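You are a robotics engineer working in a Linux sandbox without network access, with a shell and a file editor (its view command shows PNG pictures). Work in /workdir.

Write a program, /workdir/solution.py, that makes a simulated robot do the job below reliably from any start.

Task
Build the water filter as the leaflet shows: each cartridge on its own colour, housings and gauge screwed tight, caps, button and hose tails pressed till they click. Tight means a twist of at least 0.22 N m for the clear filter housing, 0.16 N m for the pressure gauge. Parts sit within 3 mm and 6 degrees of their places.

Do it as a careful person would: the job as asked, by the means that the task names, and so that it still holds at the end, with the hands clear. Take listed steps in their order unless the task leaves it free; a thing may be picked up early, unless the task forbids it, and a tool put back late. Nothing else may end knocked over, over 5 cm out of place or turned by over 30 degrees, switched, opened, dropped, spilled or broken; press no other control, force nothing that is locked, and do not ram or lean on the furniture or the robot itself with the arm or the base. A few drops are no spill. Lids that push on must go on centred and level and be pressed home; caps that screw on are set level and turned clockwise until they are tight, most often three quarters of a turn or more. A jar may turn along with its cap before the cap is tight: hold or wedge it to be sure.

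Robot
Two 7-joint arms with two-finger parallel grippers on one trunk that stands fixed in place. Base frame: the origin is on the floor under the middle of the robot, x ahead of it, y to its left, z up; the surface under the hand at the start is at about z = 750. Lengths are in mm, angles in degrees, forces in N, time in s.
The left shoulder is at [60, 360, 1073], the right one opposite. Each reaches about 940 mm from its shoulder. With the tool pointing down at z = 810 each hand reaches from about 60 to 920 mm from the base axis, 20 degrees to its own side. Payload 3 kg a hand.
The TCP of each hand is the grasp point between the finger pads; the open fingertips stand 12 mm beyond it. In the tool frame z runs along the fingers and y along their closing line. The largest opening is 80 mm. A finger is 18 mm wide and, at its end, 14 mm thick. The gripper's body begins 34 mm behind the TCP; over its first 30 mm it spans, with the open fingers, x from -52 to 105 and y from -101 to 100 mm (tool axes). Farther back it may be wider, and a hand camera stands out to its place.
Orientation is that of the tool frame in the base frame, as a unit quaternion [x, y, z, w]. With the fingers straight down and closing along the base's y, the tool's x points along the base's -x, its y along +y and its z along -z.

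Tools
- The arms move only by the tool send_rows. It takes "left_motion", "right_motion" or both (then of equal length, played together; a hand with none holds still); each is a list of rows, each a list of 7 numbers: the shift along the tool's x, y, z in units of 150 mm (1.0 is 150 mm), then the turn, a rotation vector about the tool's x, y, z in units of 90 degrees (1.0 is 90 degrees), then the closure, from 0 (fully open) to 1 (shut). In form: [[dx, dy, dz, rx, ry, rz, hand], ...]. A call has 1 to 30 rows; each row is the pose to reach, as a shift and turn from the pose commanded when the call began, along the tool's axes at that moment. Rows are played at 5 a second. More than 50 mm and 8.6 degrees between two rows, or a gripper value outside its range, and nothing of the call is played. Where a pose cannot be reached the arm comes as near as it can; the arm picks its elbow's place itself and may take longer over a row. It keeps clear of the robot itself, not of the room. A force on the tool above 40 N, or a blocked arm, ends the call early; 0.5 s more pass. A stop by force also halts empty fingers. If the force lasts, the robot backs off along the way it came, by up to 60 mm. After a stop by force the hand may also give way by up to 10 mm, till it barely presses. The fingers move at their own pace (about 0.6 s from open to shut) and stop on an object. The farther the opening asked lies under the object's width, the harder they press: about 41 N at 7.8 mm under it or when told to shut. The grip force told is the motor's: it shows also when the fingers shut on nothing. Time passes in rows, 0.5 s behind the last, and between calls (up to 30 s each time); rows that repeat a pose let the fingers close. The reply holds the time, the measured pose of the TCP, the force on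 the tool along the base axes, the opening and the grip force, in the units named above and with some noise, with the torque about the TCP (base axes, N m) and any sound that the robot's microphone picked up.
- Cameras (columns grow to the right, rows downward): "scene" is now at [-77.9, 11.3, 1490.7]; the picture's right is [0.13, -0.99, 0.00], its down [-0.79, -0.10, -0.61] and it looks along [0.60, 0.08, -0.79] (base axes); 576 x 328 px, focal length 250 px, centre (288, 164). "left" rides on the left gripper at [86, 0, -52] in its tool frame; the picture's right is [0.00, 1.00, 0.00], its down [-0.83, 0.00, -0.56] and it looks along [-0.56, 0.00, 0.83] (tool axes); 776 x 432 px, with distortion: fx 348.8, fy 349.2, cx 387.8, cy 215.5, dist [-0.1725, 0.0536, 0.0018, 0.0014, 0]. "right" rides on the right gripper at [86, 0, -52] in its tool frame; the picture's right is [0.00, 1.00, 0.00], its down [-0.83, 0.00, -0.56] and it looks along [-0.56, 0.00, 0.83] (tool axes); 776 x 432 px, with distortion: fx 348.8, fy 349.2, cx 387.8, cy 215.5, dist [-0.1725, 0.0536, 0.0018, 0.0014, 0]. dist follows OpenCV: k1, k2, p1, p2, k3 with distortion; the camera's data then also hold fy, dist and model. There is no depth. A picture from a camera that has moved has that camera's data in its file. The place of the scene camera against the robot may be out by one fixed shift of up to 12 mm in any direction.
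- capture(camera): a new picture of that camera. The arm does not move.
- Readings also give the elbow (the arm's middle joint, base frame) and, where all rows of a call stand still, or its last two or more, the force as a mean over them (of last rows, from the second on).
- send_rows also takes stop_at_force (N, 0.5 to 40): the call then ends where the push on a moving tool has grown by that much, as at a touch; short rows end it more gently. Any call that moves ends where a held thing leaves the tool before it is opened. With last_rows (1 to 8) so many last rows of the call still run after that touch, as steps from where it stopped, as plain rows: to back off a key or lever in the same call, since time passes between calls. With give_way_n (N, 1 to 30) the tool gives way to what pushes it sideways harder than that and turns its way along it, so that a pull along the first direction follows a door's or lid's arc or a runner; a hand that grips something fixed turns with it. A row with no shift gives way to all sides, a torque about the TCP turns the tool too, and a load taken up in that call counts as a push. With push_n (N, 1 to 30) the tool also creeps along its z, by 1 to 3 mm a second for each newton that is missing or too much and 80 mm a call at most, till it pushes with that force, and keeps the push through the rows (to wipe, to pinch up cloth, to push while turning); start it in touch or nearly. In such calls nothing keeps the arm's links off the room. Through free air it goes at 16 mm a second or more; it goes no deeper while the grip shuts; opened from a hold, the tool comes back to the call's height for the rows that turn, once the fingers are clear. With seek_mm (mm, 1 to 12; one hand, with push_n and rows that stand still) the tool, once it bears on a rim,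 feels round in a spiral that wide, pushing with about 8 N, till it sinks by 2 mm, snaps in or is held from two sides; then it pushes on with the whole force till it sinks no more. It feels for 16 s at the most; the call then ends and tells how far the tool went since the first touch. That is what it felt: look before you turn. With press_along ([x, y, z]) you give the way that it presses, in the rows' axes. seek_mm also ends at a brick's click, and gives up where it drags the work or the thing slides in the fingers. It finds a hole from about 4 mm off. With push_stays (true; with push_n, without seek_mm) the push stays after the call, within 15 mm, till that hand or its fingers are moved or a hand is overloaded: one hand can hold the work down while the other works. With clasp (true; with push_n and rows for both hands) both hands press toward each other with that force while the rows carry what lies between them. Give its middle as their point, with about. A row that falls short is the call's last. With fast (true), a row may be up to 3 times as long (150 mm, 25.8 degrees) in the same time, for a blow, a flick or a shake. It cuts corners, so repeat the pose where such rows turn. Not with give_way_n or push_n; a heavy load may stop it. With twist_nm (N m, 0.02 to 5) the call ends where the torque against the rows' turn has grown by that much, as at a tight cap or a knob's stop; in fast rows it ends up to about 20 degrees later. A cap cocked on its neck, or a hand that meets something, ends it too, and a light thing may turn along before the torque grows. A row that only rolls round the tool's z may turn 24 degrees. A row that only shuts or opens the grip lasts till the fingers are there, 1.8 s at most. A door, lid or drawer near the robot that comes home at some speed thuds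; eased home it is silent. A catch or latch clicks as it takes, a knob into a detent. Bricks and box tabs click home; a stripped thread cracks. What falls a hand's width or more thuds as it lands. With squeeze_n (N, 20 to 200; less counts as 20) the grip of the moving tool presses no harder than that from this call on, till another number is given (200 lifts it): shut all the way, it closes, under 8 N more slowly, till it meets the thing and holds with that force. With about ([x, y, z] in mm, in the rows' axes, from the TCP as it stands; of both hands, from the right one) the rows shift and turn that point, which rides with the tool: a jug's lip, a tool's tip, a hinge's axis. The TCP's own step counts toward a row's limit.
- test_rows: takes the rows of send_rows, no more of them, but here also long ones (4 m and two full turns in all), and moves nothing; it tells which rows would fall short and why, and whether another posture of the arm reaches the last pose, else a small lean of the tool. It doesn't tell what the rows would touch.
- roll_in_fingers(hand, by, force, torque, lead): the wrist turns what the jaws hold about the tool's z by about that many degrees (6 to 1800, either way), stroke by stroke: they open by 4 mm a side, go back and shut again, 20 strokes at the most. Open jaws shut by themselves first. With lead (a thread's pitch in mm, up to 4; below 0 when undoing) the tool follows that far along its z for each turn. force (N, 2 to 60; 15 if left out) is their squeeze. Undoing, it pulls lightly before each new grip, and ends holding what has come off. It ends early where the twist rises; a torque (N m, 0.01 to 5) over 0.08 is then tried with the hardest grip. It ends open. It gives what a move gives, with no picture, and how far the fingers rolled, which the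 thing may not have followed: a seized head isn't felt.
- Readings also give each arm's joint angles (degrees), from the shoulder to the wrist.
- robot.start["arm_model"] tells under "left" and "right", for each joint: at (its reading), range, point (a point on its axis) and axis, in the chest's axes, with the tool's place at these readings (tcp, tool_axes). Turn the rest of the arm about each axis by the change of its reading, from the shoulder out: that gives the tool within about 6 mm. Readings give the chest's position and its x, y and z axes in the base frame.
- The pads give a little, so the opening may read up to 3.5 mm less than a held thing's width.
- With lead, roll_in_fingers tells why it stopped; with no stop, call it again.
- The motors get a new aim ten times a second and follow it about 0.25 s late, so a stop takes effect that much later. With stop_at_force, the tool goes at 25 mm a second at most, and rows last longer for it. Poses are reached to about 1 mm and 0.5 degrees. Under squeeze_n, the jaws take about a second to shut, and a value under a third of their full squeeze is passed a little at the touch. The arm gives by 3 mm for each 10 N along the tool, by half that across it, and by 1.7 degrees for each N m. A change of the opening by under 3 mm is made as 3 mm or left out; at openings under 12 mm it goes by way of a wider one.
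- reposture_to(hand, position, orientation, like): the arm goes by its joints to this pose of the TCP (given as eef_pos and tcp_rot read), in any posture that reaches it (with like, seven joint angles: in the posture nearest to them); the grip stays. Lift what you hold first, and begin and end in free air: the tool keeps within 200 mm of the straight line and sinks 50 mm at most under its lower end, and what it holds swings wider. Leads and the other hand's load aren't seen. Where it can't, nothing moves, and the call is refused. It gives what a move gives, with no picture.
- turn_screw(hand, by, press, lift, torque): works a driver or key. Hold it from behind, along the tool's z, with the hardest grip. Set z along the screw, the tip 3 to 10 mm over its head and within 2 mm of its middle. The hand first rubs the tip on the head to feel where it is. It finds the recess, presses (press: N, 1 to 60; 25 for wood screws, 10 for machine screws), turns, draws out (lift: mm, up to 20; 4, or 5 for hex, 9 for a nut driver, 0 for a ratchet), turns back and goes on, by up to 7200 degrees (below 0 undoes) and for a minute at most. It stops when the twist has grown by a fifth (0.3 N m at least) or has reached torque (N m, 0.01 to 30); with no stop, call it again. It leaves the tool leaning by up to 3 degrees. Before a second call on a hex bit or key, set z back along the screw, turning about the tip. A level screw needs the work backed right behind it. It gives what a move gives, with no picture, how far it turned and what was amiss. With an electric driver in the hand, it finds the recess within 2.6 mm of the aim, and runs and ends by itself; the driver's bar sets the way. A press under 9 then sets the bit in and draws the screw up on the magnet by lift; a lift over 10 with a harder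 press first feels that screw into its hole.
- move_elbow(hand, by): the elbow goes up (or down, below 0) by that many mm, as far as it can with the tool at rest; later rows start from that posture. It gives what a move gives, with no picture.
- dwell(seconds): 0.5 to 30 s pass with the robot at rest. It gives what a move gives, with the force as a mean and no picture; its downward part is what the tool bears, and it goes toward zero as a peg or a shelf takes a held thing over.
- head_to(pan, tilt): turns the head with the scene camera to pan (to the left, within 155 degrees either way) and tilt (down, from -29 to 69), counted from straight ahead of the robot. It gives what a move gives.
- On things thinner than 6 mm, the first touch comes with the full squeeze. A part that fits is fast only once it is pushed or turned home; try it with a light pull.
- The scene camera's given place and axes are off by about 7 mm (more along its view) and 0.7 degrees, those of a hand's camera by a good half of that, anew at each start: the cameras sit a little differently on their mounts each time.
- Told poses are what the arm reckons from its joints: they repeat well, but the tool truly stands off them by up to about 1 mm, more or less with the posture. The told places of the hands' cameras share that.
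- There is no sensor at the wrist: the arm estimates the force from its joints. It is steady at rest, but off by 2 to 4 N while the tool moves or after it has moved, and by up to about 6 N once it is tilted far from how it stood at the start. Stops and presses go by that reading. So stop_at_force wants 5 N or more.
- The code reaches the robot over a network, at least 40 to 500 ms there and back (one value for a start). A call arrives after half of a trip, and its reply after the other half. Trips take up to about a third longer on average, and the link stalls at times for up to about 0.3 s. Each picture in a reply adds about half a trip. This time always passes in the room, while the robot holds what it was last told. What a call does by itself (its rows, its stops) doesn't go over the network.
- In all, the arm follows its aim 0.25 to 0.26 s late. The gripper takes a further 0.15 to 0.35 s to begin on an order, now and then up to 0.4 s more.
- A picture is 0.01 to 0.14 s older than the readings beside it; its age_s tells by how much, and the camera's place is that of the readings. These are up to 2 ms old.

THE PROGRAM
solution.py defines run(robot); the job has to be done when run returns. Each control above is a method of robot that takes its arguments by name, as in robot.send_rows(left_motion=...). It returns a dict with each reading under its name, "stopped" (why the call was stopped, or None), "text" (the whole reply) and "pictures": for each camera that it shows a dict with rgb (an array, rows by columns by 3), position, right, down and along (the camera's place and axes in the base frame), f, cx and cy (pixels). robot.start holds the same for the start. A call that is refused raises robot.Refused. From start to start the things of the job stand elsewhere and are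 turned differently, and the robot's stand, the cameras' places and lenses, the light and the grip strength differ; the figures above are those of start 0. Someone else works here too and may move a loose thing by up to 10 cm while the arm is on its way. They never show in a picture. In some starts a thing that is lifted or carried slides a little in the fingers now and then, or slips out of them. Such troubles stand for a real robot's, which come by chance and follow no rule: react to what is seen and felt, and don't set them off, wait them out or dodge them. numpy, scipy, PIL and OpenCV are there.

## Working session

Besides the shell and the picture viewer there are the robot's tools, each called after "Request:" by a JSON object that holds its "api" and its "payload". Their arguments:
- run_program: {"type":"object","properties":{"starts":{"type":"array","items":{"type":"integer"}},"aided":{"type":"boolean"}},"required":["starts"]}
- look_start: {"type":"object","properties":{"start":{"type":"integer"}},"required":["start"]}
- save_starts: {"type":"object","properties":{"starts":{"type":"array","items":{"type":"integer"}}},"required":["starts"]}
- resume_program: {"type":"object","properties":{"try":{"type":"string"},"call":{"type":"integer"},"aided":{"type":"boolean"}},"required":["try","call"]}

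Start 0 reads:
clock: 0.0
left_eef_pos: [625.5, 273.8, 1083.1]
left_tcp_rot: [0.0, 1.0, 0.001, -0.001]
left_force: [0.0, 0.0, 0.0]
left_ft_torque: [0.0, 0.0, 0.0]
left_opening: 80.1
left_grasp_force: 0.0
left_joint angles: [5.6, 3.7, 3.2, 112.1, -0.3, 64.3, 8.9]
left_elbow: [161.8, 345.0, 1382.9]
right_eef_pos: [637.8, -241.2, 1021.4]
right_tcp_rot: [-0.001, 1.0, 0.0, 0.0]
right_force: [0.0, 0.0, 0.0]
right_ft_torque: [0.0, 0.0, 0.0]
right_opening: 80.1
right_grasp_force: 0.0
right_joint angles: [7.0, 9.9, 4.8, 113.4, -1.0, 56.7, 12.2]
right_elbow: [193.0, -337.0, 1370.0]
chest position: [0.1, 0.2, 1073.2]
chest axes: [[1.0, 0.0004, 0.0], [-0.0004, 1.0, 0.0], [0.0, 0.0, 1.0]]
head pan, tilt: [7.5, 52.5]
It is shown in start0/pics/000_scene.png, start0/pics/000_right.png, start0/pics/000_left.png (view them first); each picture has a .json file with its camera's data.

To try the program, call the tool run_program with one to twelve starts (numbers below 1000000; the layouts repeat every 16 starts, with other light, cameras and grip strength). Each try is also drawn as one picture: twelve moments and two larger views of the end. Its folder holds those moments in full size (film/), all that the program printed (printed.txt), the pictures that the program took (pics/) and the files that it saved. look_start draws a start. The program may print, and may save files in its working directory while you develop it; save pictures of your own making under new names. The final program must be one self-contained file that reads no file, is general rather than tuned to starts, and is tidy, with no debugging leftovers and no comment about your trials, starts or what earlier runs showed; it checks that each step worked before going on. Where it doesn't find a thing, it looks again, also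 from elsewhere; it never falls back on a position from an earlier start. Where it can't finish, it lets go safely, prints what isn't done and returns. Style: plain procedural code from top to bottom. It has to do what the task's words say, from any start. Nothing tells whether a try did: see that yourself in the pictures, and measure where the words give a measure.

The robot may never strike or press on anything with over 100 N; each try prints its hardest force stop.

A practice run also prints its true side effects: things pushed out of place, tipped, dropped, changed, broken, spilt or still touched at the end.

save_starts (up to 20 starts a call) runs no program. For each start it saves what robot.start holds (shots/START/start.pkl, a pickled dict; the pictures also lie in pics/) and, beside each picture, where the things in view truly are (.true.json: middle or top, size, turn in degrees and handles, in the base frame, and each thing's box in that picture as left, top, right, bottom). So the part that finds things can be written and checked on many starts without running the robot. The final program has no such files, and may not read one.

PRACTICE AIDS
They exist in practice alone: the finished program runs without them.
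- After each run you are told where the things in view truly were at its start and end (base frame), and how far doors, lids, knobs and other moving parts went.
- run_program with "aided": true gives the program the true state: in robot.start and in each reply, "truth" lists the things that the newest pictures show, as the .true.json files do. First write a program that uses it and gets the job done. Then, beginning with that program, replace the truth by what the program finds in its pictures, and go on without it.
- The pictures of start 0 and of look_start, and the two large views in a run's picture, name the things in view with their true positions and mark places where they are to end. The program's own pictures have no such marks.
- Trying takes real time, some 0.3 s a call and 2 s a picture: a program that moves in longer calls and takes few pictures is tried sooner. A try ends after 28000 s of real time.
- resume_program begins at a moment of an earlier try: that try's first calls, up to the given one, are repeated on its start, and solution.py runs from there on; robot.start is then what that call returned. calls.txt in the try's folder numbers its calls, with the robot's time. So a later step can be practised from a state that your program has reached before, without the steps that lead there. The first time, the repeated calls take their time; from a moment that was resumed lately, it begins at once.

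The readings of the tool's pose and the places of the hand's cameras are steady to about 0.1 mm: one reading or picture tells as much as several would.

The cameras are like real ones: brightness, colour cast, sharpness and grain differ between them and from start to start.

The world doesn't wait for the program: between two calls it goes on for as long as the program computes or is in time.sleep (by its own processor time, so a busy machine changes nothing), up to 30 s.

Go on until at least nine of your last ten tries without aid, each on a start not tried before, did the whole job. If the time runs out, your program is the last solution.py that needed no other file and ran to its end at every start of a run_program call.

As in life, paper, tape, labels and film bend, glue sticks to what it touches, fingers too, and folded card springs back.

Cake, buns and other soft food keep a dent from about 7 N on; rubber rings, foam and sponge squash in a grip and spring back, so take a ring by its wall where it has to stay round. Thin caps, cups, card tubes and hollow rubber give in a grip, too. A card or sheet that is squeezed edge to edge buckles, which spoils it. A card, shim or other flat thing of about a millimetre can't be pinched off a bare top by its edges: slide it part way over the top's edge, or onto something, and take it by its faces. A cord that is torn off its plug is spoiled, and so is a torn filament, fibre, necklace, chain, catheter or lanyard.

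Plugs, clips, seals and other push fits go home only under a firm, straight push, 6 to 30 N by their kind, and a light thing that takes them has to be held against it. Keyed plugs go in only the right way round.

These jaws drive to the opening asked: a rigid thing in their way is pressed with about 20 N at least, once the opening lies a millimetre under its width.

```bash
cd /workdir; ls -laR . | head -50; for f in start0/pics/*.json; do echo $f; cat $f; echo; done; nproc; free -g; python3 -c "import cv2, scipy, numpy; print(cv2.__version__, scipy.__version__, numpy.__version__)"
```

```text
.:
total 16
drwxr-xr-x  4 agent agent 4096 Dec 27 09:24 .
drwxr-xr-x 22 root  root  4096 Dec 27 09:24 ..
drwxr-xr-x  2 agent agent 4096 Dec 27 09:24 pics
drwxr-xr-x  3 agent agent 4096 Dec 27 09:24 start0

./pics:
total 8
drwxr-xr-x 2 agent agent 4096 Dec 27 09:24 .
drwxr-xr-x 4 agent agent 4096 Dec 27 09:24 ..

./start0:
total 12
drwxr-xr-x 3 agent agent 4096 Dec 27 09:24 .
drwxr-xr-x 4 agent agent 4096 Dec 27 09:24 ..
drwxr-xr-x 2 agent agent 4096 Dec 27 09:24 pics

./start0/pics:
total 1200
drwxr-xr-x 2 agent agent   4096 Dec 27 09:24 .
drwxr-xr-x 3 agent agent   4096 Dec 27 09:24 ..
-rw-r--r-- 1 agent agent    270 Jan  1  1970 000_left.json
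-rw-r--r-- 1 agent agent 407659 Jan  1  1970 000_left.png
-rw-r--r-- 1 agent agent    272 Jan  1  1970 000_right.json
-rw-r--r-- 1 agent agent 471492 Jan  1  1970 000_right.png
-rw-r--r-- 1 agent agent    193 Jan  1  1970 000_scene.json
-rw-r--r-- 1 agent agent 320373 Jan  1  1970 000_scene.png
start0/pics/000_left.json
{"position": [539.6, 274.2, 1135.5], "right": [-0.0007, 1.0, 0.0019], "down": [0.8278, -0.0005, 0.561], "along": [0.561, 0.0019, -0.8278], "f": 348.8, "cx": 387.8, "cy": 215.5, "fy": 349.2, "dist": [-0.1725, 0.0536, 0.0018, 0.0014, 0], "model": "radial", "age_s": 0.018}
start0/pics/000_right.json
{"position": [551.2, -241.3, 1073.5], "right": [-0.0017, 1.0, 0.0012], "down": [0.8267, 0.0007, 0.5628], "along": [0.5628, 0.0019, -0.8267], "f": 348.8, "cx": 387.8, "cy": 215.5, "fy": 349.2, "dist": [-0.1725, 0.0536, 0.0018, 0.0014, 0], "model": "radial", "age_s": 0.033}
start0/pics/000_scene.json
{"position": [-77.9, 11.3, 1490.7], "right": [0.1306, -0.9914, 0.0], "down": [-0.787, -0.1037, -0.6082], "along": [0.603, 0.0795, -0.7938], "f": 250.2, "cx": 288.0, "cy": 164.0, "age_s": 0.039}
2
               total        used        free      shared  buff/cache   available
Mem:               3           0           3           0           0           3
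Swap:              0           0           0
4.12.0 1.16.1 2.3.5
```

View /workdir/start0/pics/000_scene.png

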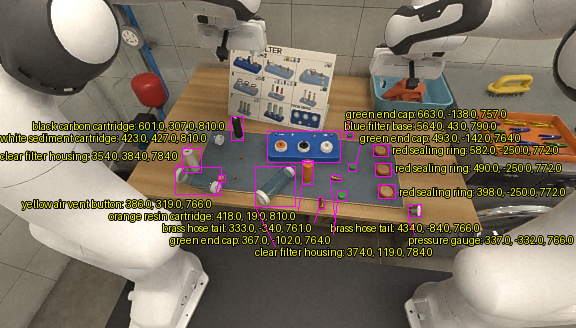

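View /workdir/start0/pics/000_right.png

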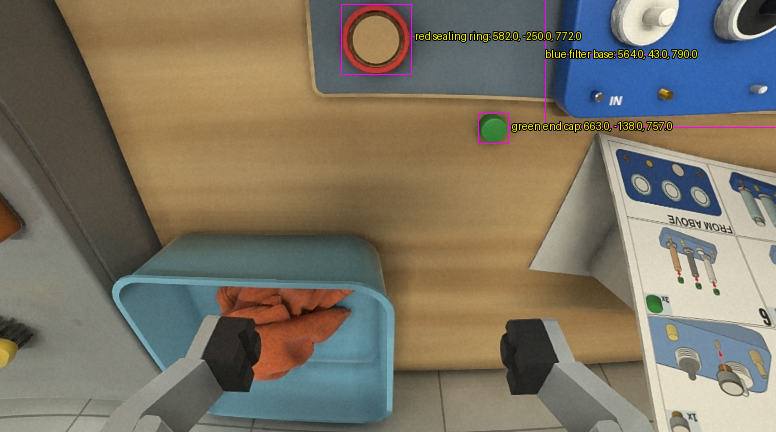

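View /workdir/start0/pics/000_left.png

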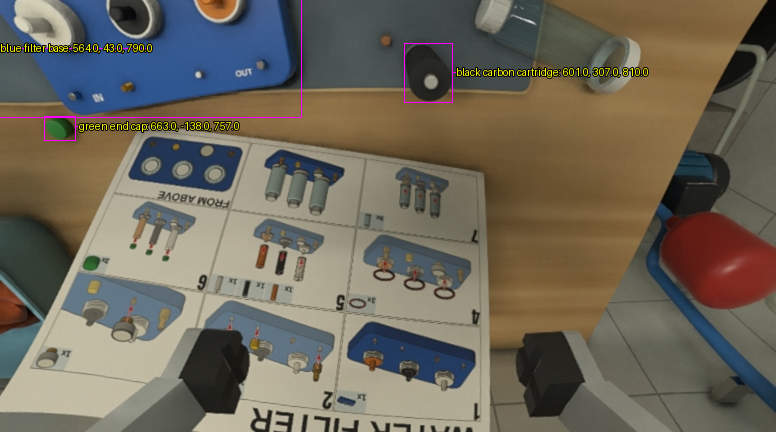

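Request:
{"api": "save_starts", "payload": {"starts": [0,1,2,3,4,5,6,7,8,9,10,11,12,13,14,15]}}

```text
shots/0: start.pkl, pics/000_scene.true.json, pics/000_right.true.json, pics/000_left.true.json
shots/1: start.pkl, pics/000_scene.true.json, pics/000_right.true.json, pics/000_left.true.json
shots/2: start.pkl, pics/000_scene.true.json, pics/000_right.true.json, pics/000_left.true.json
shots/3: start.pkl, pics/000_scene.true.json, pics/000_right.true.json, pics/000_left.true.json
shots/4: start.pkl, pics/000_scene.true.json, pics/000_right.true.json, pics/000_left.true.json
shots/5: start.pkl, pics/000_scene.true.json, pics/000_right.true.json, pics/000_left.true.json
shots/6: start.pkl, pics/000_scene.true.json, pics/000_right.true.json, pics/000_left.true.json
shots/7: start.pkl, pics/000_scene.true.json, pics/000_right.true.json, pics/000_left.true.json
shots/8: start.pkl, pics/000_scene.true.json, pics/000_right.true.json, pics/000_left.true.json
shots/9: start.pkl, pics/000_scene.true.json, pics/000_right.true.json, pics/000_left.true.json
shots/10: start.pkl, pics/000_scene.true.json, pics/000_right.true.json, pics/000_left.true.json
shots/11: start.pkl, pics/000_scene.true.json, pics/000_right.true.json, pics/000_left.true.json
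shots/12: start.pkl, pics/000_scene.true.json, pics/000_right.true.json, pics/000_left.true.json
shots/13: start.pkl, pics/000_scene.true.json, pics/000_right.true.json, pics/000_left.true.json
shots/14: start.pkl, pics/000_scene.true.json, pics/000_right.true.json, pics/000_left.true.json
shots/15: start.pkl, pics/000_scene.true.json, pics/000_right.true.json, pics/000_left.true.json
```

Request:
{"api": "look_start", "payload": {"start": 1}}

```text
clock: 0.0
left_eef_pos: [508.7, 223.7, 1110.5]
left_tcp_rot: [-0.001, 1.0, 0.001, 0.0]
left_force: [0.0, 0.0, 0.0]
left_ft_torque: [0.0, 0.0, 0.0]
left_opening: 80.1
left_grasp_force: 0.1
left_joint angles: [8.2, -15.3, 8.1, 129.3, 2.3, 65.9, 15.1]
left_elbow: [53.8, 349.0, 1399.0]
right_eef_pos: [493.6, -267.6, 1019.6]
right_tcp_rot: [0.0, 1.0, 0.0, 0.0]
right_force: [0.0, 0.0, 0.0]
right_ft_torque: [0.0, 0.0, 0.0]
right_opening: 80.1
right_grasp_force: 0.0
right_joint angles: [5.8, -14.3, 6.1, 142.4, 1.9, 51.8, 10.5]
right_elbow: [61.0, -351.1, 1399.0]
chest position: [-0.2, 0.0, 1072.8]
chest axes: [[1.0, 0.0004, 0.0], [-0.0004, 1.0, 0.0], [0.0, 0.0, 1.0]]
head pan, tilt: [5.2, 46.9]
pictures: runs/002_start1/pics/000_scene.png, runs/002_start1/pics/000_right.png, runs/002_start1/pics/000_left.png
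```

```bash
cd /workdir; ls shots/0 shots/0/pics; python3 -c "
import json
d=json.load(open('shots/0/pics/000_scene.true.json'))
print(type(d))
for t in (d if isinstance(d,list) else d.items()): print(t)
import pickle
s=pickle.load(open('shots/0/start.pkl','rb'))
for k,v in s.items():
    if k=='pictures':
        for c,p in v.items(): print(c,{a:(b if a!='rgb' else b.shape) for a,b in p.items()})
    else: print(k,v)
"
```

```text
shots/0:
pics
start.pkl

shots/0/pics:
000_left.json
000_left.png
000_left.true.json
000_right.json
000_right.png
000_right.true.json
000_scene.json
000_scene.png
000_scene.true.json
<class 'dict'>
('time_s', 0.0)
('things', [{'name': 'blue filter base', 'centre': [564.0, 43.0, 790.0], 'size': [270.0, 132.0, 66.0], 'yaw': 95.0, 'tilt': 0, 'foot_top_z': [757.0, 823.0], 'box': [267, 131, 340, 162]}, {'name': 'red sealing ring', 'centre': [398.0, -250.0, 772.0], 'size': [56.0, 56.0, 5.0], 'yaw': -90.0, 'tilt': 0, 'foot_top_z': [769.0, 774.0], 'box': [378, 184, 395, 198]}, {'name': 'white sediment cartridge', 'centre': [423.0, 427.0, 810.0], 'size': [33.0, 33.0, 106.0], 'yaw': 132.0, 'tilt': 0, 'foot_top_z': [757.0, 863.0], 'box': [182, 148, 201, 172]}, {'name': 'red sealing ring', 'centre': [490.0, -250.0, 772.0], 'size': [56.0, 56.0, 5.0], 'yaw': -90.0, 'tilt': 0, 'foot_top_z': [769.0, 774.0], 'box': [375, 163, 391, 176]}, {'name': 'black carbon cartridge', 'centre': [601.0, 307.0, 810.0], 'size': [33.0, 33.0, 106.0], 'yaw': -173.0, 'tilt': 0, 'foot_top_z': [757.0, 863.0], 'box': [231, 116, 243, 140]}, {'name': 'red sealing ring', 'centre': [582.0, -250.0, 772.0], 'size': [56.0, 56.0, 5.0], 'yaw': -90.0, 'tilt': 0, 'foot_top_z': [769.0, 774.0], 'box': [373, 144, 388, 156]}, {'name': 'orange resin cartridge', 'centre': [418.0, 19.0, 810.0], 'size':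 [33.0, 33.0, 106.0], 'yaw': 58.0, 'tilt': 0, 'foot_top_z': [757.0, 863.0], 'box': [302, 160, 313, 184]}, {'name': 'brass hose tail', 'centre': [434.0, -84.0, 766.0], 'size': [18.0, 18.0, 36.0], 'yaw': -46.0, 'tilt': 100, 'foot_top_z': [752.0, 779.0], 'box': [330, 175, 341, 181]}, {'name': 'brass hose tail', 'centre': [333.0, -34.0, 761.0], 'size': [18.0, 18.0, 36.0], 'yaw': -178.0, 'tilt': 83, 'foot_top_z': [750.0, 773.0], 'box': [318, 197, 324, 209]}, {'name': 'yellow air vent button', 'centre': [386.0, 319.0, 766.0], 'size': [20.0, 20.0, 17.0], 'yaw': 132.0, 'tilt': 0, 'foot_top_z': [757.0, 774.0], 'box': [218, 175, 225, 182]}, {'name': 'pressure gauge', 'centre': [337.0, -332.0, 766.0], 'size': [38.0, 38.0, 29.0], 'yaw': 172.0, 'tilt': 57, 'foot_top_z': [738.0, 795.0], 'box': [408, 204, 421, 217]}, {'name': 'green end cap', 'centre': [493.0, -142.0, 764.0], 'size': [26.0, 26.0, 14.0], 'yaw': -58.0, 'tilt': 0, 'foot_top_z': [757.0, 771.0], 'box': [348, 163, 356, 171]}, {'name': 'green end cap', 'centre': [367.0, -102.0, 764.0], 'size': [26.0, 26.0, 14.0], 'yaw': 37.0, 'tilt': 0, 'foot_top_z': [757.0, 771.0], 'box': [337, 191, 346, 200]}, {'name': 'green end cap', 'centre': [663.0, -138.0, 757.0], 'size': [26.0, 26.0, 14.0], 'yaw': 153.0, 'tilt': 0, 'foot_top_z': [750.0, 764.0], 'box': [346, 132, 353, 139]}, {'name': 'clear filter housing', 'centre': [354.0, 384.0, 784.0], 'size': [54.0, 54.0, 152.0], 'yaw': -15.0, 'tilt': 90, 'foot_top_z': [752.0, 816.0], 'box': [175, 167, 221, 194]}, {'name': 'clear filter housing', 'centre': [374.0, 119.0, 784.0], 'size': [54.0, 54.0, 152.0], 'yaw': -124.0, 'tilt': 90, 'foot_top_z': [746.0, 823.0], 'box': [255, 166, 295, 206]}])
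stopped None
text clock: 0.0
left_eef_pos: [625.5, 273.8, 1083.1]
left_tcp_rot: [0.0, 1.0, 0.001, -0.001]
left_force: [0.0, 0.0, 0.0]
left_ft_torque: [0.0, 0.0, 0.0]
left_opening: 80.1
left_grasp_force: 0.0
left_joint angles: [5.6, 3.7, 3.2, 112.1, -0.3, 64.3, 8.9]
left_elbow: [161.8, 345.0, 1382.9]
right_eef_pos: [637.8, -241.2, 1021.4]
right_tcp_rot: [-0.001, 1.0, 0.0, 0.0]
right_force: [0.0, 0.0, 0.0]
right_ft_torque: [0.0, 0.0, 0.0]
right_opening: 80.1
right_grasp_force: 0.0
right_joint angles: [7.0, 9.9, 4.8, 113.4, -1.0, 56.7, 12.2]
right_elbow: [193.0, -337.0, 1370.0]
chest position: [0.1, 0.2, 1073.2]
chest axes: [[1.0, 0.0004, 0.0], [-0.0004, 1.0, 0.0], [0.0, 0.0, 1.0]]
head pan, tilt: [7.5, 52.5]
clock 0.0
left_eef_pos [625.5, 273.8, 1083.1]
left_tcp_rot [0.0, 1.0, 0.001, -0.001]
left_force [0.0, 0.0, 0.0]
left_ft_torque [0.0, 0.0, 0.0]
left_opening 80.1
left_grasp_force 0.0
left_joint angles [5.6, 3.7, 3.2, 112.1, -0.3, 64.3, 8.9]
left_elbow [161.8, 345.0, 1382.9]
right_eef_pos [637.8, -241.2, 1021.4]
right_tcp_rot [-0.001, 1.0, 0.0, 0.0]
right_force [0.0, 0.0, 0.0]
right_ft_torque [0.0, 0.0, 0.0]
right_opening 80.1
right_grasp_force 0.0
right_joint angles [7.0, 9.9, 4.8, 113.4, -1.0, 56.7, 12.2]
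right_elbow [193.0, -337.0, 1370.0]
chest position [0.1, 0.2, 1073.2]
chest axes [[1.0, 0.0004, 0.0], [-0.0004, 1.0, 0.0], [0.0, 0.0, 1.0]]
head pan, tilt [7.5, 52.5]
scene {'position': array([ -77.9,   11.3, 1490.7]), 'right': array([ 0.1306, -0.9914,  0.    ]), 'down': array([-0.787 , -0.1037, -0.6082]), 'along': array([ 0.603 ,  0.0795, -0.7938]), 'f': 250.2, 'cx': 288.0, 'cy': 164.0, 'age_s': 0.039, 'rgb': (328, 576, 3)}
right {'position': array([ 551.2, -241.3, 1073.5]), 'right': array([-0.0017,  1.    ,  0.0012]), 'down': array([8.267e-01, 7.000e-04, 5.628e-01]), 'along': array([ 0.5628,  0.0019, -0.8267]), 'f': 348.8, 'cx': 387.8, 'cy': 215.5, 'fy': 349.2, 'dist': array([-0.1725,  0.0536,  0.0018,  0.0014,  0.    ]), 'model': 'radial', 'age_s': 0.033, 'rgb': (432, 776, 3)}
left {'position': array([ 539.6,  274.2, 1135.5]), 'right': array([-7.0e-04,  1.0e+00,  1.9e-03]), 'down': array([ 8.278e-01, -5.000e-04,  5.610e-01]), 'along': array([ 0.561 ,  0.0019, -0.8278]), 'f': 348.8, 'cx': 387.8, 'cy': 215.5, 'fy': 349.2, 'dist': array([-0.1725,  0.0536,  0.0018,  0.0014,  0.    ]), 'model': 'radial', 'age_s': 0.018, 'rgb': (432, 776, 3)}
arm_model {'left': {'at': [5.6, 3.75, 3.17, 112.07, -0.27, 64.29, 8.88], 'range': [[-164.0, 164.0], [-99.0, 99.0], [-164.0, 164.0], [6.0, 174.0], [-164.0, 164.0], [-33.0, 179.0], [-209.0, 119.0]], 'point': [[60.0, 360.0, 0.0], [60.0, 360.0, 0.0], [80.6, 358.0, 315.3], [161.9, 345.4, 309.9], [539.0, 287.0, 217.0], [539.0, 287.0, 217.0], [625.8, 273.5, 109.9]], 'axis': [[0.0, 0.0, -1.0], [0.0975, 0.9952, 0.0], [-0.065, 0.0064, -0.9979], [0.1523, 0.9883, -0.0036], [-0.8895, 0.1387, 0.4354], [0.1543, 0.988, 0.0006], [0.0017, -0.0009, 1.0]], 'slides': [False, False, False, False, False, False, False], 'tcp': [625.6, 273.6, 9.9], 'tool_axes':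 [[-1.0, 0.0, 0.0017], [0.0, 1.0, 0.0009], [-0.0017, 0.0009, -1.0]]}, 'right': {'at': [6.97, 9.87, 4.83, 113.43, -0.99, 56.71, 12.22], 'range': [[-164.0, 164.0], [-99.0, 99.0], [-164.0, 164.0], [6.0, 174.0], [-164.0, 164.0], [-33.0, 179.0], [-209.0, 119.0]], 'point': [[60.0, -360.0, 0.0], [60.0, -360.0, 0.0], [113.8, -353.4, 311.3], [193.3, -336.7, 297.2], [551.6, -260.2, 155.5], [551.6, -260.2, 155.5], [637.6, -241.5, 48.6]], 'axis': [[0.0, 0.0, 1.0], [-0.1214, 0.9926, 0.0], [0.1702, 0.0208, 0.9852], [-0.2032, 0.979, 0.0144], [0.817, 0.1777, -0.5486], [-0.2125, 0.9772, 0.0], [0.0003, 0.0001, -1.0]], 'slides': [False, False, False, False, False, False, False], 'tcp': [637.6, -241.5, -51.4], 'tool_axes': [[-1.0, -0.0009, -0.0003], [-0.0009, 1.0, 0.0001], [0.0003, 0.0001, -1.0]]}}
```

View /workdir/runs/002_start1/pics/000_scene.png

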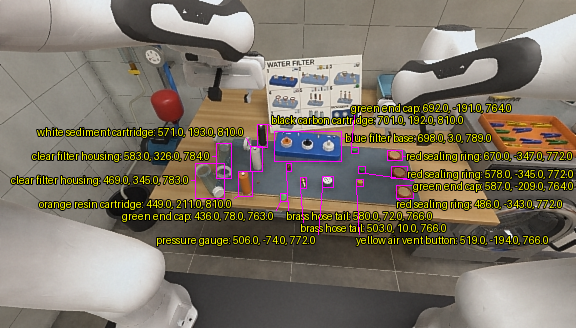

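```bash
cd /workdir; mkdir -p v; cat > t1.py <<'E'
import json,cv2,numpy as np,pickle
for g in range(4):
    ims=[]
    for s in range(4*g,4*g+4):
        im=cv2.imread(f'shots/{s}/pics/000_scene.png')
        im=cv2.resize(im[30:260,110:480],None,fx=2.6,fy=2.6,interpolation=cv2.INTER_CUBIC)
        cv2.putText(im,str(s),(10,30),0,1,(0,255,255),2)
        ims.append(im)
    cv2.imwrite(f'v/scene{g}.png',np.vstack([np.hstack(ims[:2]),np.hstack(ims[2:])]))
for s in range(16):
    T={}
    for c in ['scene','left','right']:
        d=json.load(open(f'shots/{s}/pics/000_{c}.true.json'))
        for t in d['things']:
            T[(t['name'],tuple(t['centre']))]=t
    print('--',s,len(T))
    for k in sorted(T):
        t=T[k]
        print('  ',t['name'][:18].ljust(18),[int(x) for x in t['centre']],int(t['yaw']),t['tilt'],[int(x) for x in t['foot_top_z']], {a:b for a,b in t.items() if a not in('name','centre','yaw','tilt','foot_top_z','box','size')} or '', t['size'] if s<2 else '')
E
python3 t1.py > v/truth.txt; head -120 v/truth.txt
```

```text
-- 0 16
   black carbon cartr [601, 307, 810] -173 0 [757, 863]  [33.0, 33.0, 106.0]
   blue filter base   [564, 43, 790] 95 0 [757, 823]  [270.0, 132.0, 66.0]
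   brass hose tail    [333, -34, 761] -178 83 [750, 773]  [18.0, 18.0, 36.0]
   brass hose tail    [434, -84, 766] -46 100 [752, 779]  [18.0, 18.0, 36.0]
   clear filter housi [354, 384, 784] -15 90 [752, 816]  [54.0, 54.0, 152.0]
   clear filter housi [374, 119, 784] -124 90 [746, 823]  [54.0, 54.0, 152.0]
   green end cap      [367, -102, 764] 37 0 [757, 771]  [26.0, 26.0, 14.0]
   green end cap      [493, -142, 764] -58 0 [757, 771]  [26.0, 26.0, 14.0]
   green end cap      [663, -138, 757] 153 0 [750, 764]  [26.0, 26.0, 14.0]
   orange resin cartr [418, 19, 810] 58 0 [757, 863]  [33.0, 33.0, 106.0]
   pressure gauge     [337, -332, 766] 172 57 [738, 795]  [38.0, 38.0, 29.0]
   red sealing ring   [398, -250, 772] -90 0 [769, 774]  [56.0, 56.0, 5.0]
   red sealing ring   [490, -250, 772] -90 0 [769, 774]  [56.0, 56.0, 5.0]
   red sealing ring   [582, -250, 772] -90 0 [769, 774]  [56.0, 56.0, 5.0]
   white sediment car [423, 427, 810] 132 0 [757, 863]  [33.0, 33.0, 106.0]
   yellow air vent bu [386, 319, 766] 132 0 [757, 774]  [20.0, 20.0, 17.0]
-- 1 16
   black carbon cartr [701, 192, 810] 42 0 [757, 863]  [33.0, 33.0, 106.0]
   blue filter base   [698, 3, 789] 87 2 [754, 824]  [270.0, 132.0, 66.0]
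   brass hose tail    [503, 10, 766] 149 100 [752, 779]  [18.0, 18.0, 36.0]
   brass hose tail    [580, 72, 766] 59 100 [752, 779]  [18.0, 18.0, 36.0]
   clear filter housi [469, 345, 783] -10 85 [747, 820]  [54.0, 54.0, 152.0]
   clear filter housi [583, 326, 784] 104 90 [752, 816]  [54.0, 54.0, 152.0]
   green end cap      [436, 78, 763] 64 32 [747, 778]  [26.0, 26.0, 14.0]
   green end cap      [587, -209, 764] 21 0 [757, 771]  [26.0, 26.0, 14.0]
   green end cap      [692, -191, 764] -113 0 [757, 771]  [26.0, 26.0, 14.0]
   orange resin cartr [449, 211, 810] 144 0 [757, 863]  [33.0, 33.0, 106.0]
   pressure gauge     [506, -74, 772] 164 0 [757, 786]  [38.0, 38.0, 29.0]
   red sealing ring   [486, -343, 772] -91 0 [769, 774]  [56.0, 56.0, 5.0]
   red sealing ring   [578, -345, 772] -91 0 [769, 774]  [56.0, 56.0, 5.0]
   red sealing ring   [670, -347, 772] -91 0 [769, 774]  [56.0, 56.0, 5.0]
   white sediment car [571, 193, 810] -9 0 [757, 863]  [33.0, 33.0, 106.0]
   yellow air vent bu [519, -194, 766] -16 0 [757, 774]  [20.0, 20.0, 17.0]
-- 2 16
   black carbon cartr [653, 174, 803] 50 0 [750, 856]  
   blue filter base   [525, 12, 790] -91 0 [757, 823]  
   brass hose tail    [358, 280, 766] 53 100 [752, 779]  
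   brass hose tail    [417, -134, 766] 47 100 [752, 779]  
   clear filter housi [362, 72, 784] 55 90 [752, 817]  
   clear filter housi [455, 357, 784] -17 90 [752, 817]  
   clear filter housi [580, 422, 782] 143 86 [747, 817]  
   green end cap      [336, -21, 763] 94 35 [749, 777]  
   green end cap      [443, -177, 764] 54 0 [757, 771]  
   green end cap      [660, -205, 757] -16 0 [750, 764]  
   orange resin cartr [540, 202, 810] 25 0 [757, 863]  
   pressure gauge     [414, -57, 772] -146 0 [757, 786]  
   red sealing ring   [390, -296, 772] -91 0 [769, 774]  
   red sealing ring   [482, -297, 772] -91 0 [769, 774]  
   red sealing ring   [574, -298, 772] -91 0 [769, 774]  
   white sediment car [539, 351, 810] -83 0 [757, 863]  
-- 3 16
   black carbon cartr [640, 255, 810] -176 0 [757, 863]  
   blue filter base   [528, 74, 790] -91 0 [757, 823]  
   brass hose tail    [386, 25, 766] 116 100 [752, 779]  
   brass hose tail    [433, 74, 766] 148 100 [752, 779]  
   clear filter housi [371, 317, 785] 33 90 [749, 820]  
   clear filter housi [500, 378, 784] 82 90 [746, 822]  
   green end cap      [364, -193, 764] -124 0 [757, 771]  
   green end cap      [419, -60, 764] 6 0 [757, 771]  
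   green end cap      [721, -228, 757] 158 0 [750, 764]  
   orange resin cartr [413, 143, 810] -113 0 [757, 863]  
   pressure gauge     [331, -106, 764] -96 0 [750, 779]  
   red sealing ring   [405, -297, 772] -90 0 [769, 774]  
   red sealing ring   [497, -298, 772] -90 0 [769, 774]  
   red sealing ring   [589, -298, 772] -90 0 [769, 774]  
   white sediment car [533, 250, 810] -88 0 [757, 863]  
   yellow air vent bu [366, 201, 766] 100 0 [757, 774]  
-- 4 16
   black carbon cartr [703, 412, 767] -84 90 [743, 790]  
   blue filter base   [530, 110, 790] -90 0 [757, 823]  
   brass hose tail    [405, 115, 766] 29 100 [752, 779]  
   brass hose tail    [461, -53, 766] -86 100 [752, 779]  
   clear filter housi [325, 219, 781] -127 99 [737, 825]  
   clear filter housi [327, 614, 777] -79 90 [744, 809]  
   clear filter housi [597, 467, 784] -105 90 [752, 816]  
   green end cap      [332, -16, 757] 157 0 [750, 764]  
   green end cap      [413, -55, 764] -162 0 [757, 771]  
   green end cap      [668, -181, 757] -5 0 [750, 764]  
   orange resin cartr [407, 9, 810] -169 0 [757, 863]  
   pressure gauge     [351, 78, 772] -135 0 [757, 786]  
   red sealing ring   [398, -200, 772] -90 0 [769, 774]  
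   red sealing ring   [490, -200, 772] -90 0 [769, 774]  
   red sealing ring   [582, -200, 772] -90 0 [769, 774]  
   white sediment car [497, 548, 766] -5 90 [746, 786]  
-- 5 16
   black carbon cartr [565, 258, 810] -7 0 [757, 863]  
   blue filter base   [481, 51, 790] -78 0 [757, 823]  
   brass hose tail    [330, 189, 766] -82 100 [752, 779]  
   brass hose tail    [333, 117, 766] -98 100 [752, 779]  
   clear filter housi [322, 340, 784] 12 90 [752, 817]  
   clear filter housi [431, 403, 783] 40 97 [742, 824]  
   green end cap      [329, -134, 764] -172 0 [757, 771]  
   green end cap      [467, -149, 764] 166 0 [757, 771]  
   green end cap      [597, -200, 762] 164 26 [749, 775]  
   orange resin cartr [398, 268, 810] -13 0 [757, 863]  
   pressure gauge     [380, -151, 772] 86 0 [757, 786]  
   red sealing ring   [353, -289, 772] -90 0 [769, 774]  
   red sealing ring   [445, -290, 772] -90 0 [769, 774]  
   red sealing ring   [537, -290, 772] -90 0 [769, 774]  
   white sediment car [450, 255, 810] 104 0 [757, 863]  
   yellow air vent bu [330, -6, 766] 113 0 [757, 774]  
-- 6 16
   black carbon cartr [803, 290, 803] -12 0 [750, 856]  
   blue filter base   [680, 60, 790] -90 0 [757, 823]  
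   brass hose tail    [512, 204, 766] -18 100 [752, 779]  
   brass hose tail    [605, -140, 766] -17 100 [752, 779]  
   clear filter housi [536, 134, 785] -55 90 [755, 814]  
   clear filter housi [641, 265, 833] -173 0 [757, 909]  
   green end cap      [552, -8, 764] -151 0 [757, 771]  
   green end cap      [572, -85, 764] 38 0 [757, 771]  
   green end cap      [716, -118, 764] -79 0 [757, 771]  
   orange resin cartr [558, 305, 810] -145 0 [757, 863]  
   pressure gauge     [532, 52, 772] 72 0 [757, 786]  
   red sealing ring   [548, -250, 772] -90 0 [769, 774]  
   red sealing ring   [640, -250, 772] -90 0 [769, 774]  
   red sealing ring   [732, -250, 772] -90 0 [769, 774]  
   white sediment car [565, 217, 810] 163 0 [757, 863]  
   yellow air vent bu [485, -118, 762] 35 29 [748, 776]  
-- 7 16
```

View /workdir/v/scene0.png

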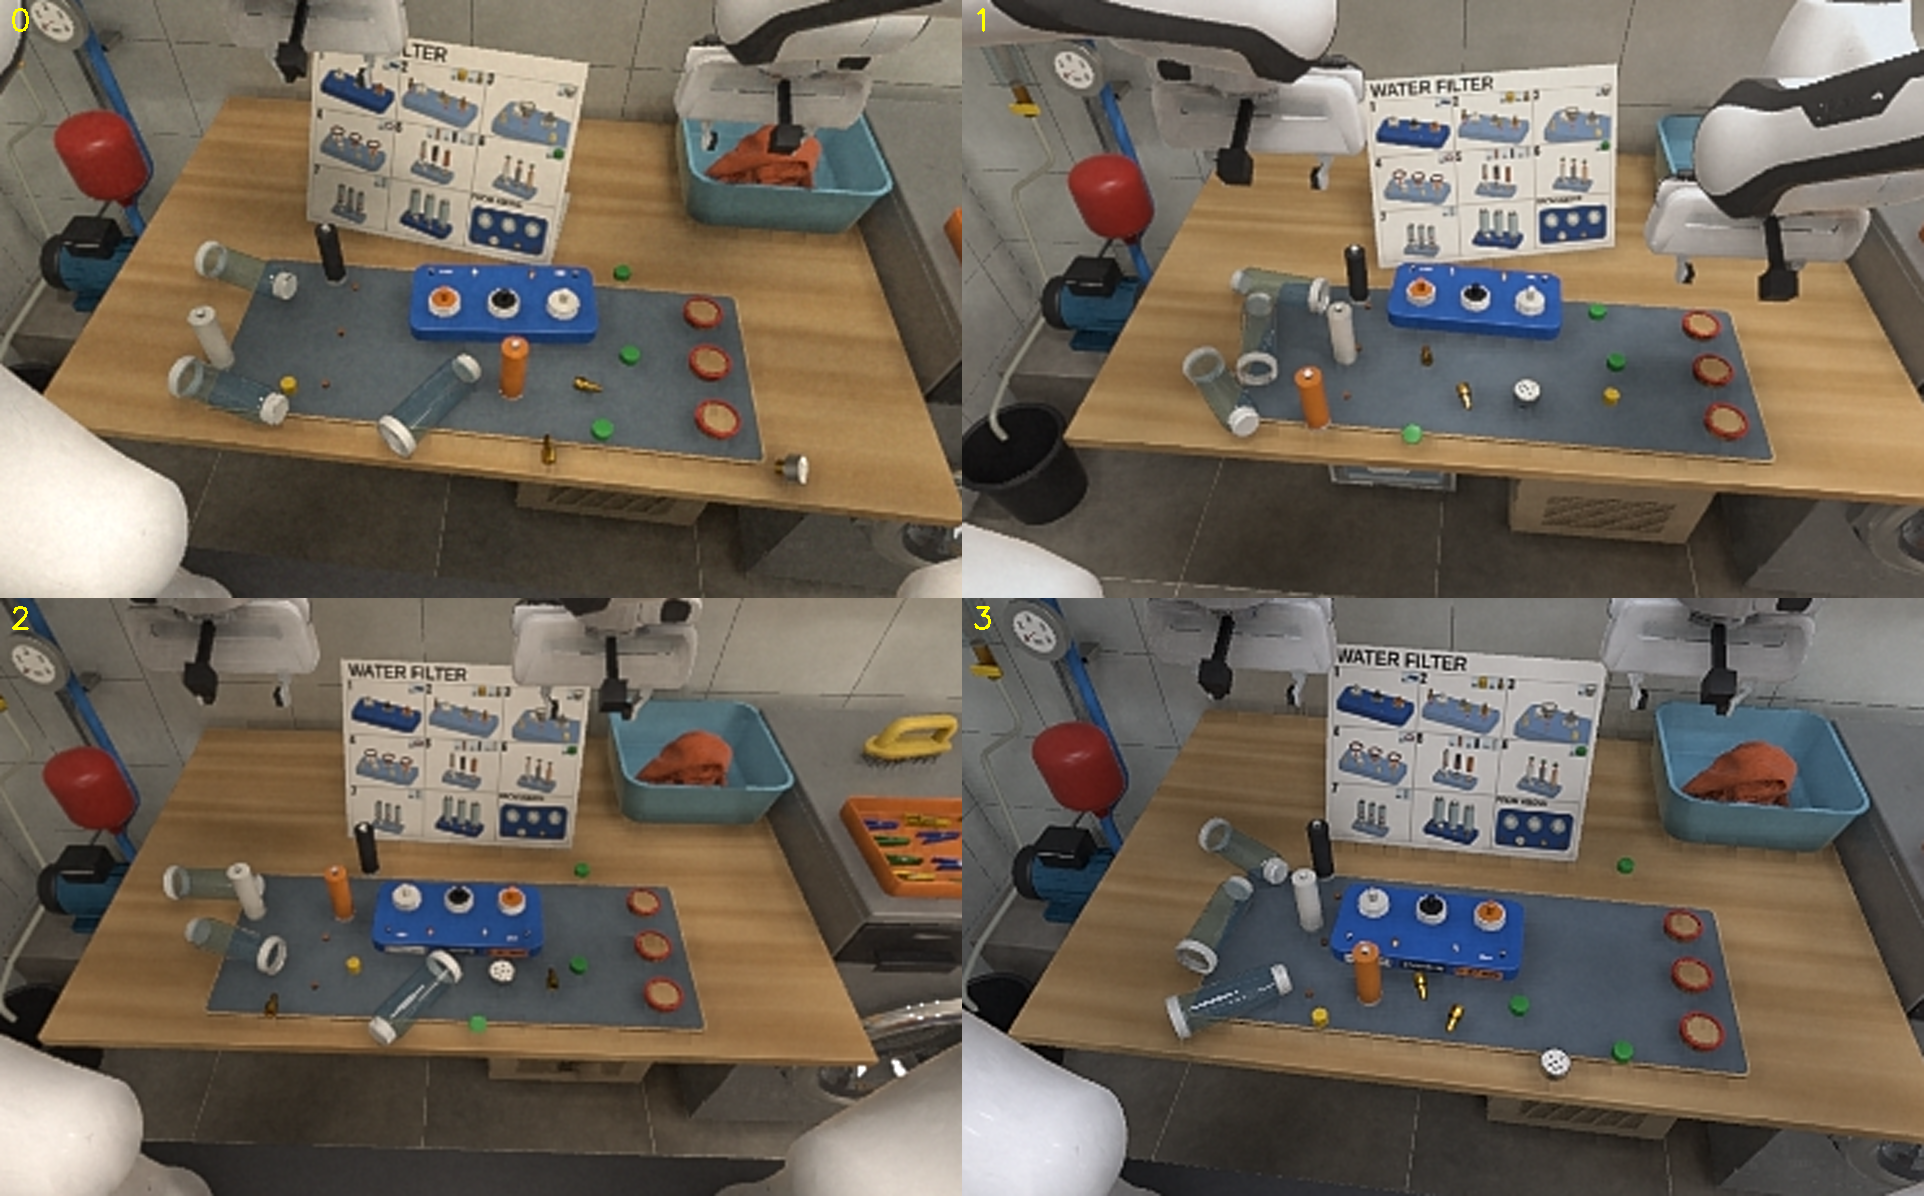

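```bash
cd /workdir; sed -n '120,300p' v/truth.txt | grep -v "red seal"
```

```text
-- 7 16
   black carbon cartr [613, 224, 810] -163 0 [757, 863]  
   blue filter base   [530, 10, 790] -90 0 [757, 823]  
   brass hose tail    [360, 256, 766] -177 101 [753, 778]  
   brass hose tail    [418, 214, 766] -45 100 [752, 779]  
   clear filter housi [396, 393, 783] 36 96 [742, 824]  
   clear filter housi [411, 79, 785] -152 90 [755, 814]  
   green end cap      [372, -96, 764] -49 0 [757, 771]  
   green end cap      [508, -154, 764] 71 0 [757, 771]  
   green end cap      [663, -236, 757] 101 0 [750, 764]  
   orange resin cartr [503, 294, 810] -145 0 [757, 863]  
   pressure gauge     [415, -9, 772] 50 0 [757, 786]  
   white sediment car [541, 197, 810] 154 0 [757, 863]  
   yellow air vent bu [326, 83, 760] -84 90 [748, 772]  
-- 8 16
   black carbon cartr [560, 219, 810] 169 0 [757, 863]  
   blue filter base   [525, 36, 790] -104 0 [757, 823]  
   brass hose tail    [335, 345, 761] -164 83 [749, 773]  
   clear filter housi [331, 195, 782] -126 99 [739, 826]  
   clear filter housi [499, 345, 785] -32 90 [746, 823]  
   clear filter housi [677, 390, 777] 93 90 [750, 804]  
   filter parts board [490, 60, 761] -90 0 [750, 772]  
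   green end cap      [330, -27, 757] 73 0 [750, 764]  
   green end cap      [340, -152, 763] 33 33 [747, 778]  
   green end cap      [664, -227, 757] -105 0 [750, 764]  
   orange resin cartr [401, 355, 810] 54 0 [757, 863]  
   pressure gauge     [499, 254, 772] 143 0 [757, 786]  
   white sediment car [370, 106, 810] -156 0 [757, 863]  
-- 9 16
   black carbon cartr [616, 292, 810] 164 0 [757, 863]  
   blue filter base   [530, 110, 790] -90 0 [757, 823]  
   brass hose tail    [377, 252, 766] -57 100 [752, 779]  
   brass hose tail    [388, -40, 766] -135 100 [752, 779]  
   clear filter housi [401, 400, 785] 79 90 [753, 816]  
   clear filter housi [495, 288, 833] 86 0 [757, 909]  
   green end cap      [335, -53, 761] -160 22 [748, 774]  
   green end cap      [432, -62, 764] -78 0 [757, 771]  
   green end cap      [609, -89, 764] 135 0 [757, 771]  
   orange resin cartr [422, 277, 810] -17 0 [757, 863]  
   pressure gauge     [377, 111, 772] -34 0 [757, 786]  
   white sediment car [398, 203, 810] -95 0 [757, 863]  
   yellow air vent bu [352, 175, 766] -31 0 [757, 774]  
-- 10 16
   black carbon cartr [730, 309, 810] 72 0 [757, 863]  
   blue filter base   [656, 37, 790] -92 0 [757, 823]  
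   brass hose tail    [432, -214, 762] 179 113 [746, 778]  
   brass hose tail    [504, 147, 766] -58 100 [752, 779]  
   clear filter housi [477, 357, 785] 6 90 [751, 818]  
   clear filter housi [616, 339, 785] 16 90 [750, 819]  
   green end cap      [515, 195, 764] -22 0 [757, 771]  
   green end cap      [559, -142, 764] 92 0 [757, 771]  
   green end cap      [746, -160, 761] 61 20 [748, 774]  
   orange resin cartr [457, -14, 810] 32 0 [757, 863]  
   pressure gauge     [467, -111, 772] 123 0 [757, 786]  
   white sediment car [528, 486, 766] 0 90 [746, 786]  
   yellow air vent bu [553, 255, 766] 176 0 [757, 774]  
-- 11 16
   black carbon cartr [611, 74, 810] 59 0 [757, 863]  
   blue filter base   [581, -100, 790] 91 0 [757, 823]  
   brass hose tail    [341, -162, 761] -138 109 [743, 778]  
   brass hose tail    [381, -21, 766] -137 100 [752, 779]  
   clear filter housi [397, 198, 784] 26 90 [753, 816]  
   clear filter housi [495, 234, 784] -62 90 [752, 817]  
   green end cap      [336, -201, 757] 58 0 [750, 764]  
   green end cap      [497, -273, 764] -11 0 [757, 771]  
   green end cap      [637, -289, 764] 58 0 [757, 771]  
   orange resin cartr [510, 132, 810] 42 0 [757, 863]  
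   pressure gauge     [411, 37, 772] -173 0 [757, 786]  
   white sediment car [421, -181, 810] 84 0 [757, 863]  
   yellow air vent bu [362, -111, 766] 130 0 [757, 774]  
-- 12 16
   black carbon cartr [632, 188, 810] -79 0 [757, 863]  
   blue filter base   [537, 19, 790] -89 0 [757, 823]  
   brass hose tail    [417, 154, 766] -47 100 [752, 779]  
   brass hose tail    [458, 204, 766] -68 100 [752, 779]  
   clear filter housi [367, 41, 784] -146 90 [752, 817]  
   clear filter housi [414, 356, 784] -99 90 [746, 823]  
   clear filter housi [617, 276, 784] -78 90 [746, 823]  
   green end cap      [367, -145, 764] -115 0 [757, 771]  
   green end cap      [404, -193, 764] 146 0 [757, 771]  
   green end cap      [605, -178, 764] -165 0 [757, 771]  
   orange resin cartr [499, 206, 810] 1 0 [757, 863]  
   pressure gauge     [332, -220, 764] -3 0 [750, 779]  
   white sediment car [512, 256, 810] -178 0 [757, 863]  
-- 13 16
   black carbon cartr [497, 395, 767] 179 90 [744, 789]  
   blue filter base   [499, -47, 790] -73 0 [757, 823]  
   brass hose tail    [293, 214, 764] -174 120 [744, 783]  
   brass hose tail    [333, 22, 766] 57 100 [752, 779]  
   clear filter housi [310, 286, 784] 55 90 [752, 817]  
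   clear filter housi [347, 104, 784] 101 90 [752, 817]  
   green end cap      [280, -38, 757] -143 0 [750, 764]  
   green end cap      [487, -228, 764] 119 0 [757, 771]  
   green end cap      [610, -251, 757] 158 0 [750, 764]  
   orange resin cartr [314, -109, 810] 37 0 [757, 863]  
   pressure gauge     [412, -229, 772] -7 0 [757, 786]  
   white sediment car [398, 217, 810] 180 0 [757, 863]  
   yellow air vent bu [358, -196, 766] -120 0 [757, 774]  
-- 14 16
   black carbon cartr [607, 210, 803] 68 0 [750, 856]  
   blue filter base   [480, 60, 790] -90 0 [757, 823]  
   brass hose tail    [308, 88, 766] 29 100 [754, 778]  
   brass hose tail    [451, 473, 758] -120 100 [746, 771]  
   clear filter housi [308, 308, 785] -27 90 [757, 812]  
   clear filter housi [465, 343, 785] -28 90 [757, 812]  
   green end cap      [290, -108, 763] 105 34 [748, 778]  
   green end cap      [299, -166, 764] 44 0 [757, 771]  
   green end cap      [563, -133, 764] 128 0 [757, 771]  
   orange resin cartr [383, 268, 810] 13 0 [757, 863]  
   pressure gauge     [343, 205, 772] 28 0 [757, 786]  
   white sediment car [440, 272, 810] -90 0 [757, 863]  
   yellow air vent bu [374, 47, 766] 90 0 [757, 774]  
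-- 15 16
   black carbon cartr [553, 160, 810] 22 0 [757, 863]  
   blue filter base   [528, -99, 790] -1 0 [757, 823]  
   brass hose tail    [409, 88, 766] -65 100 [752, 779]  
   brass hose tail    [425, 214, 766] -18 100 [752, 779]  
   clear filter housi [356, 266, 784] -60 90 [752, 816]  
   clear filter housi [453, 275, 833] -179 0 [757, 909]  
   green end cap      [373, -222, 764] -168 0 [757, 771]  
   green end cap      [484, -244, 764] -171 0 [757, 771]  
   green end cap      [654, -385, 757] 56 0 [750, 764]  
   orange resin cartr [527, 255, 810] -168 0 [757, 863]  
   pressure gauge     [345, 191, 772] -115 0 [757, 787]  
   white sediment car [349, 15, 810] 104 0 [757, 863]  
   yellow air vent bu [526, -269, 766] 68 0 [757, 774]  
```

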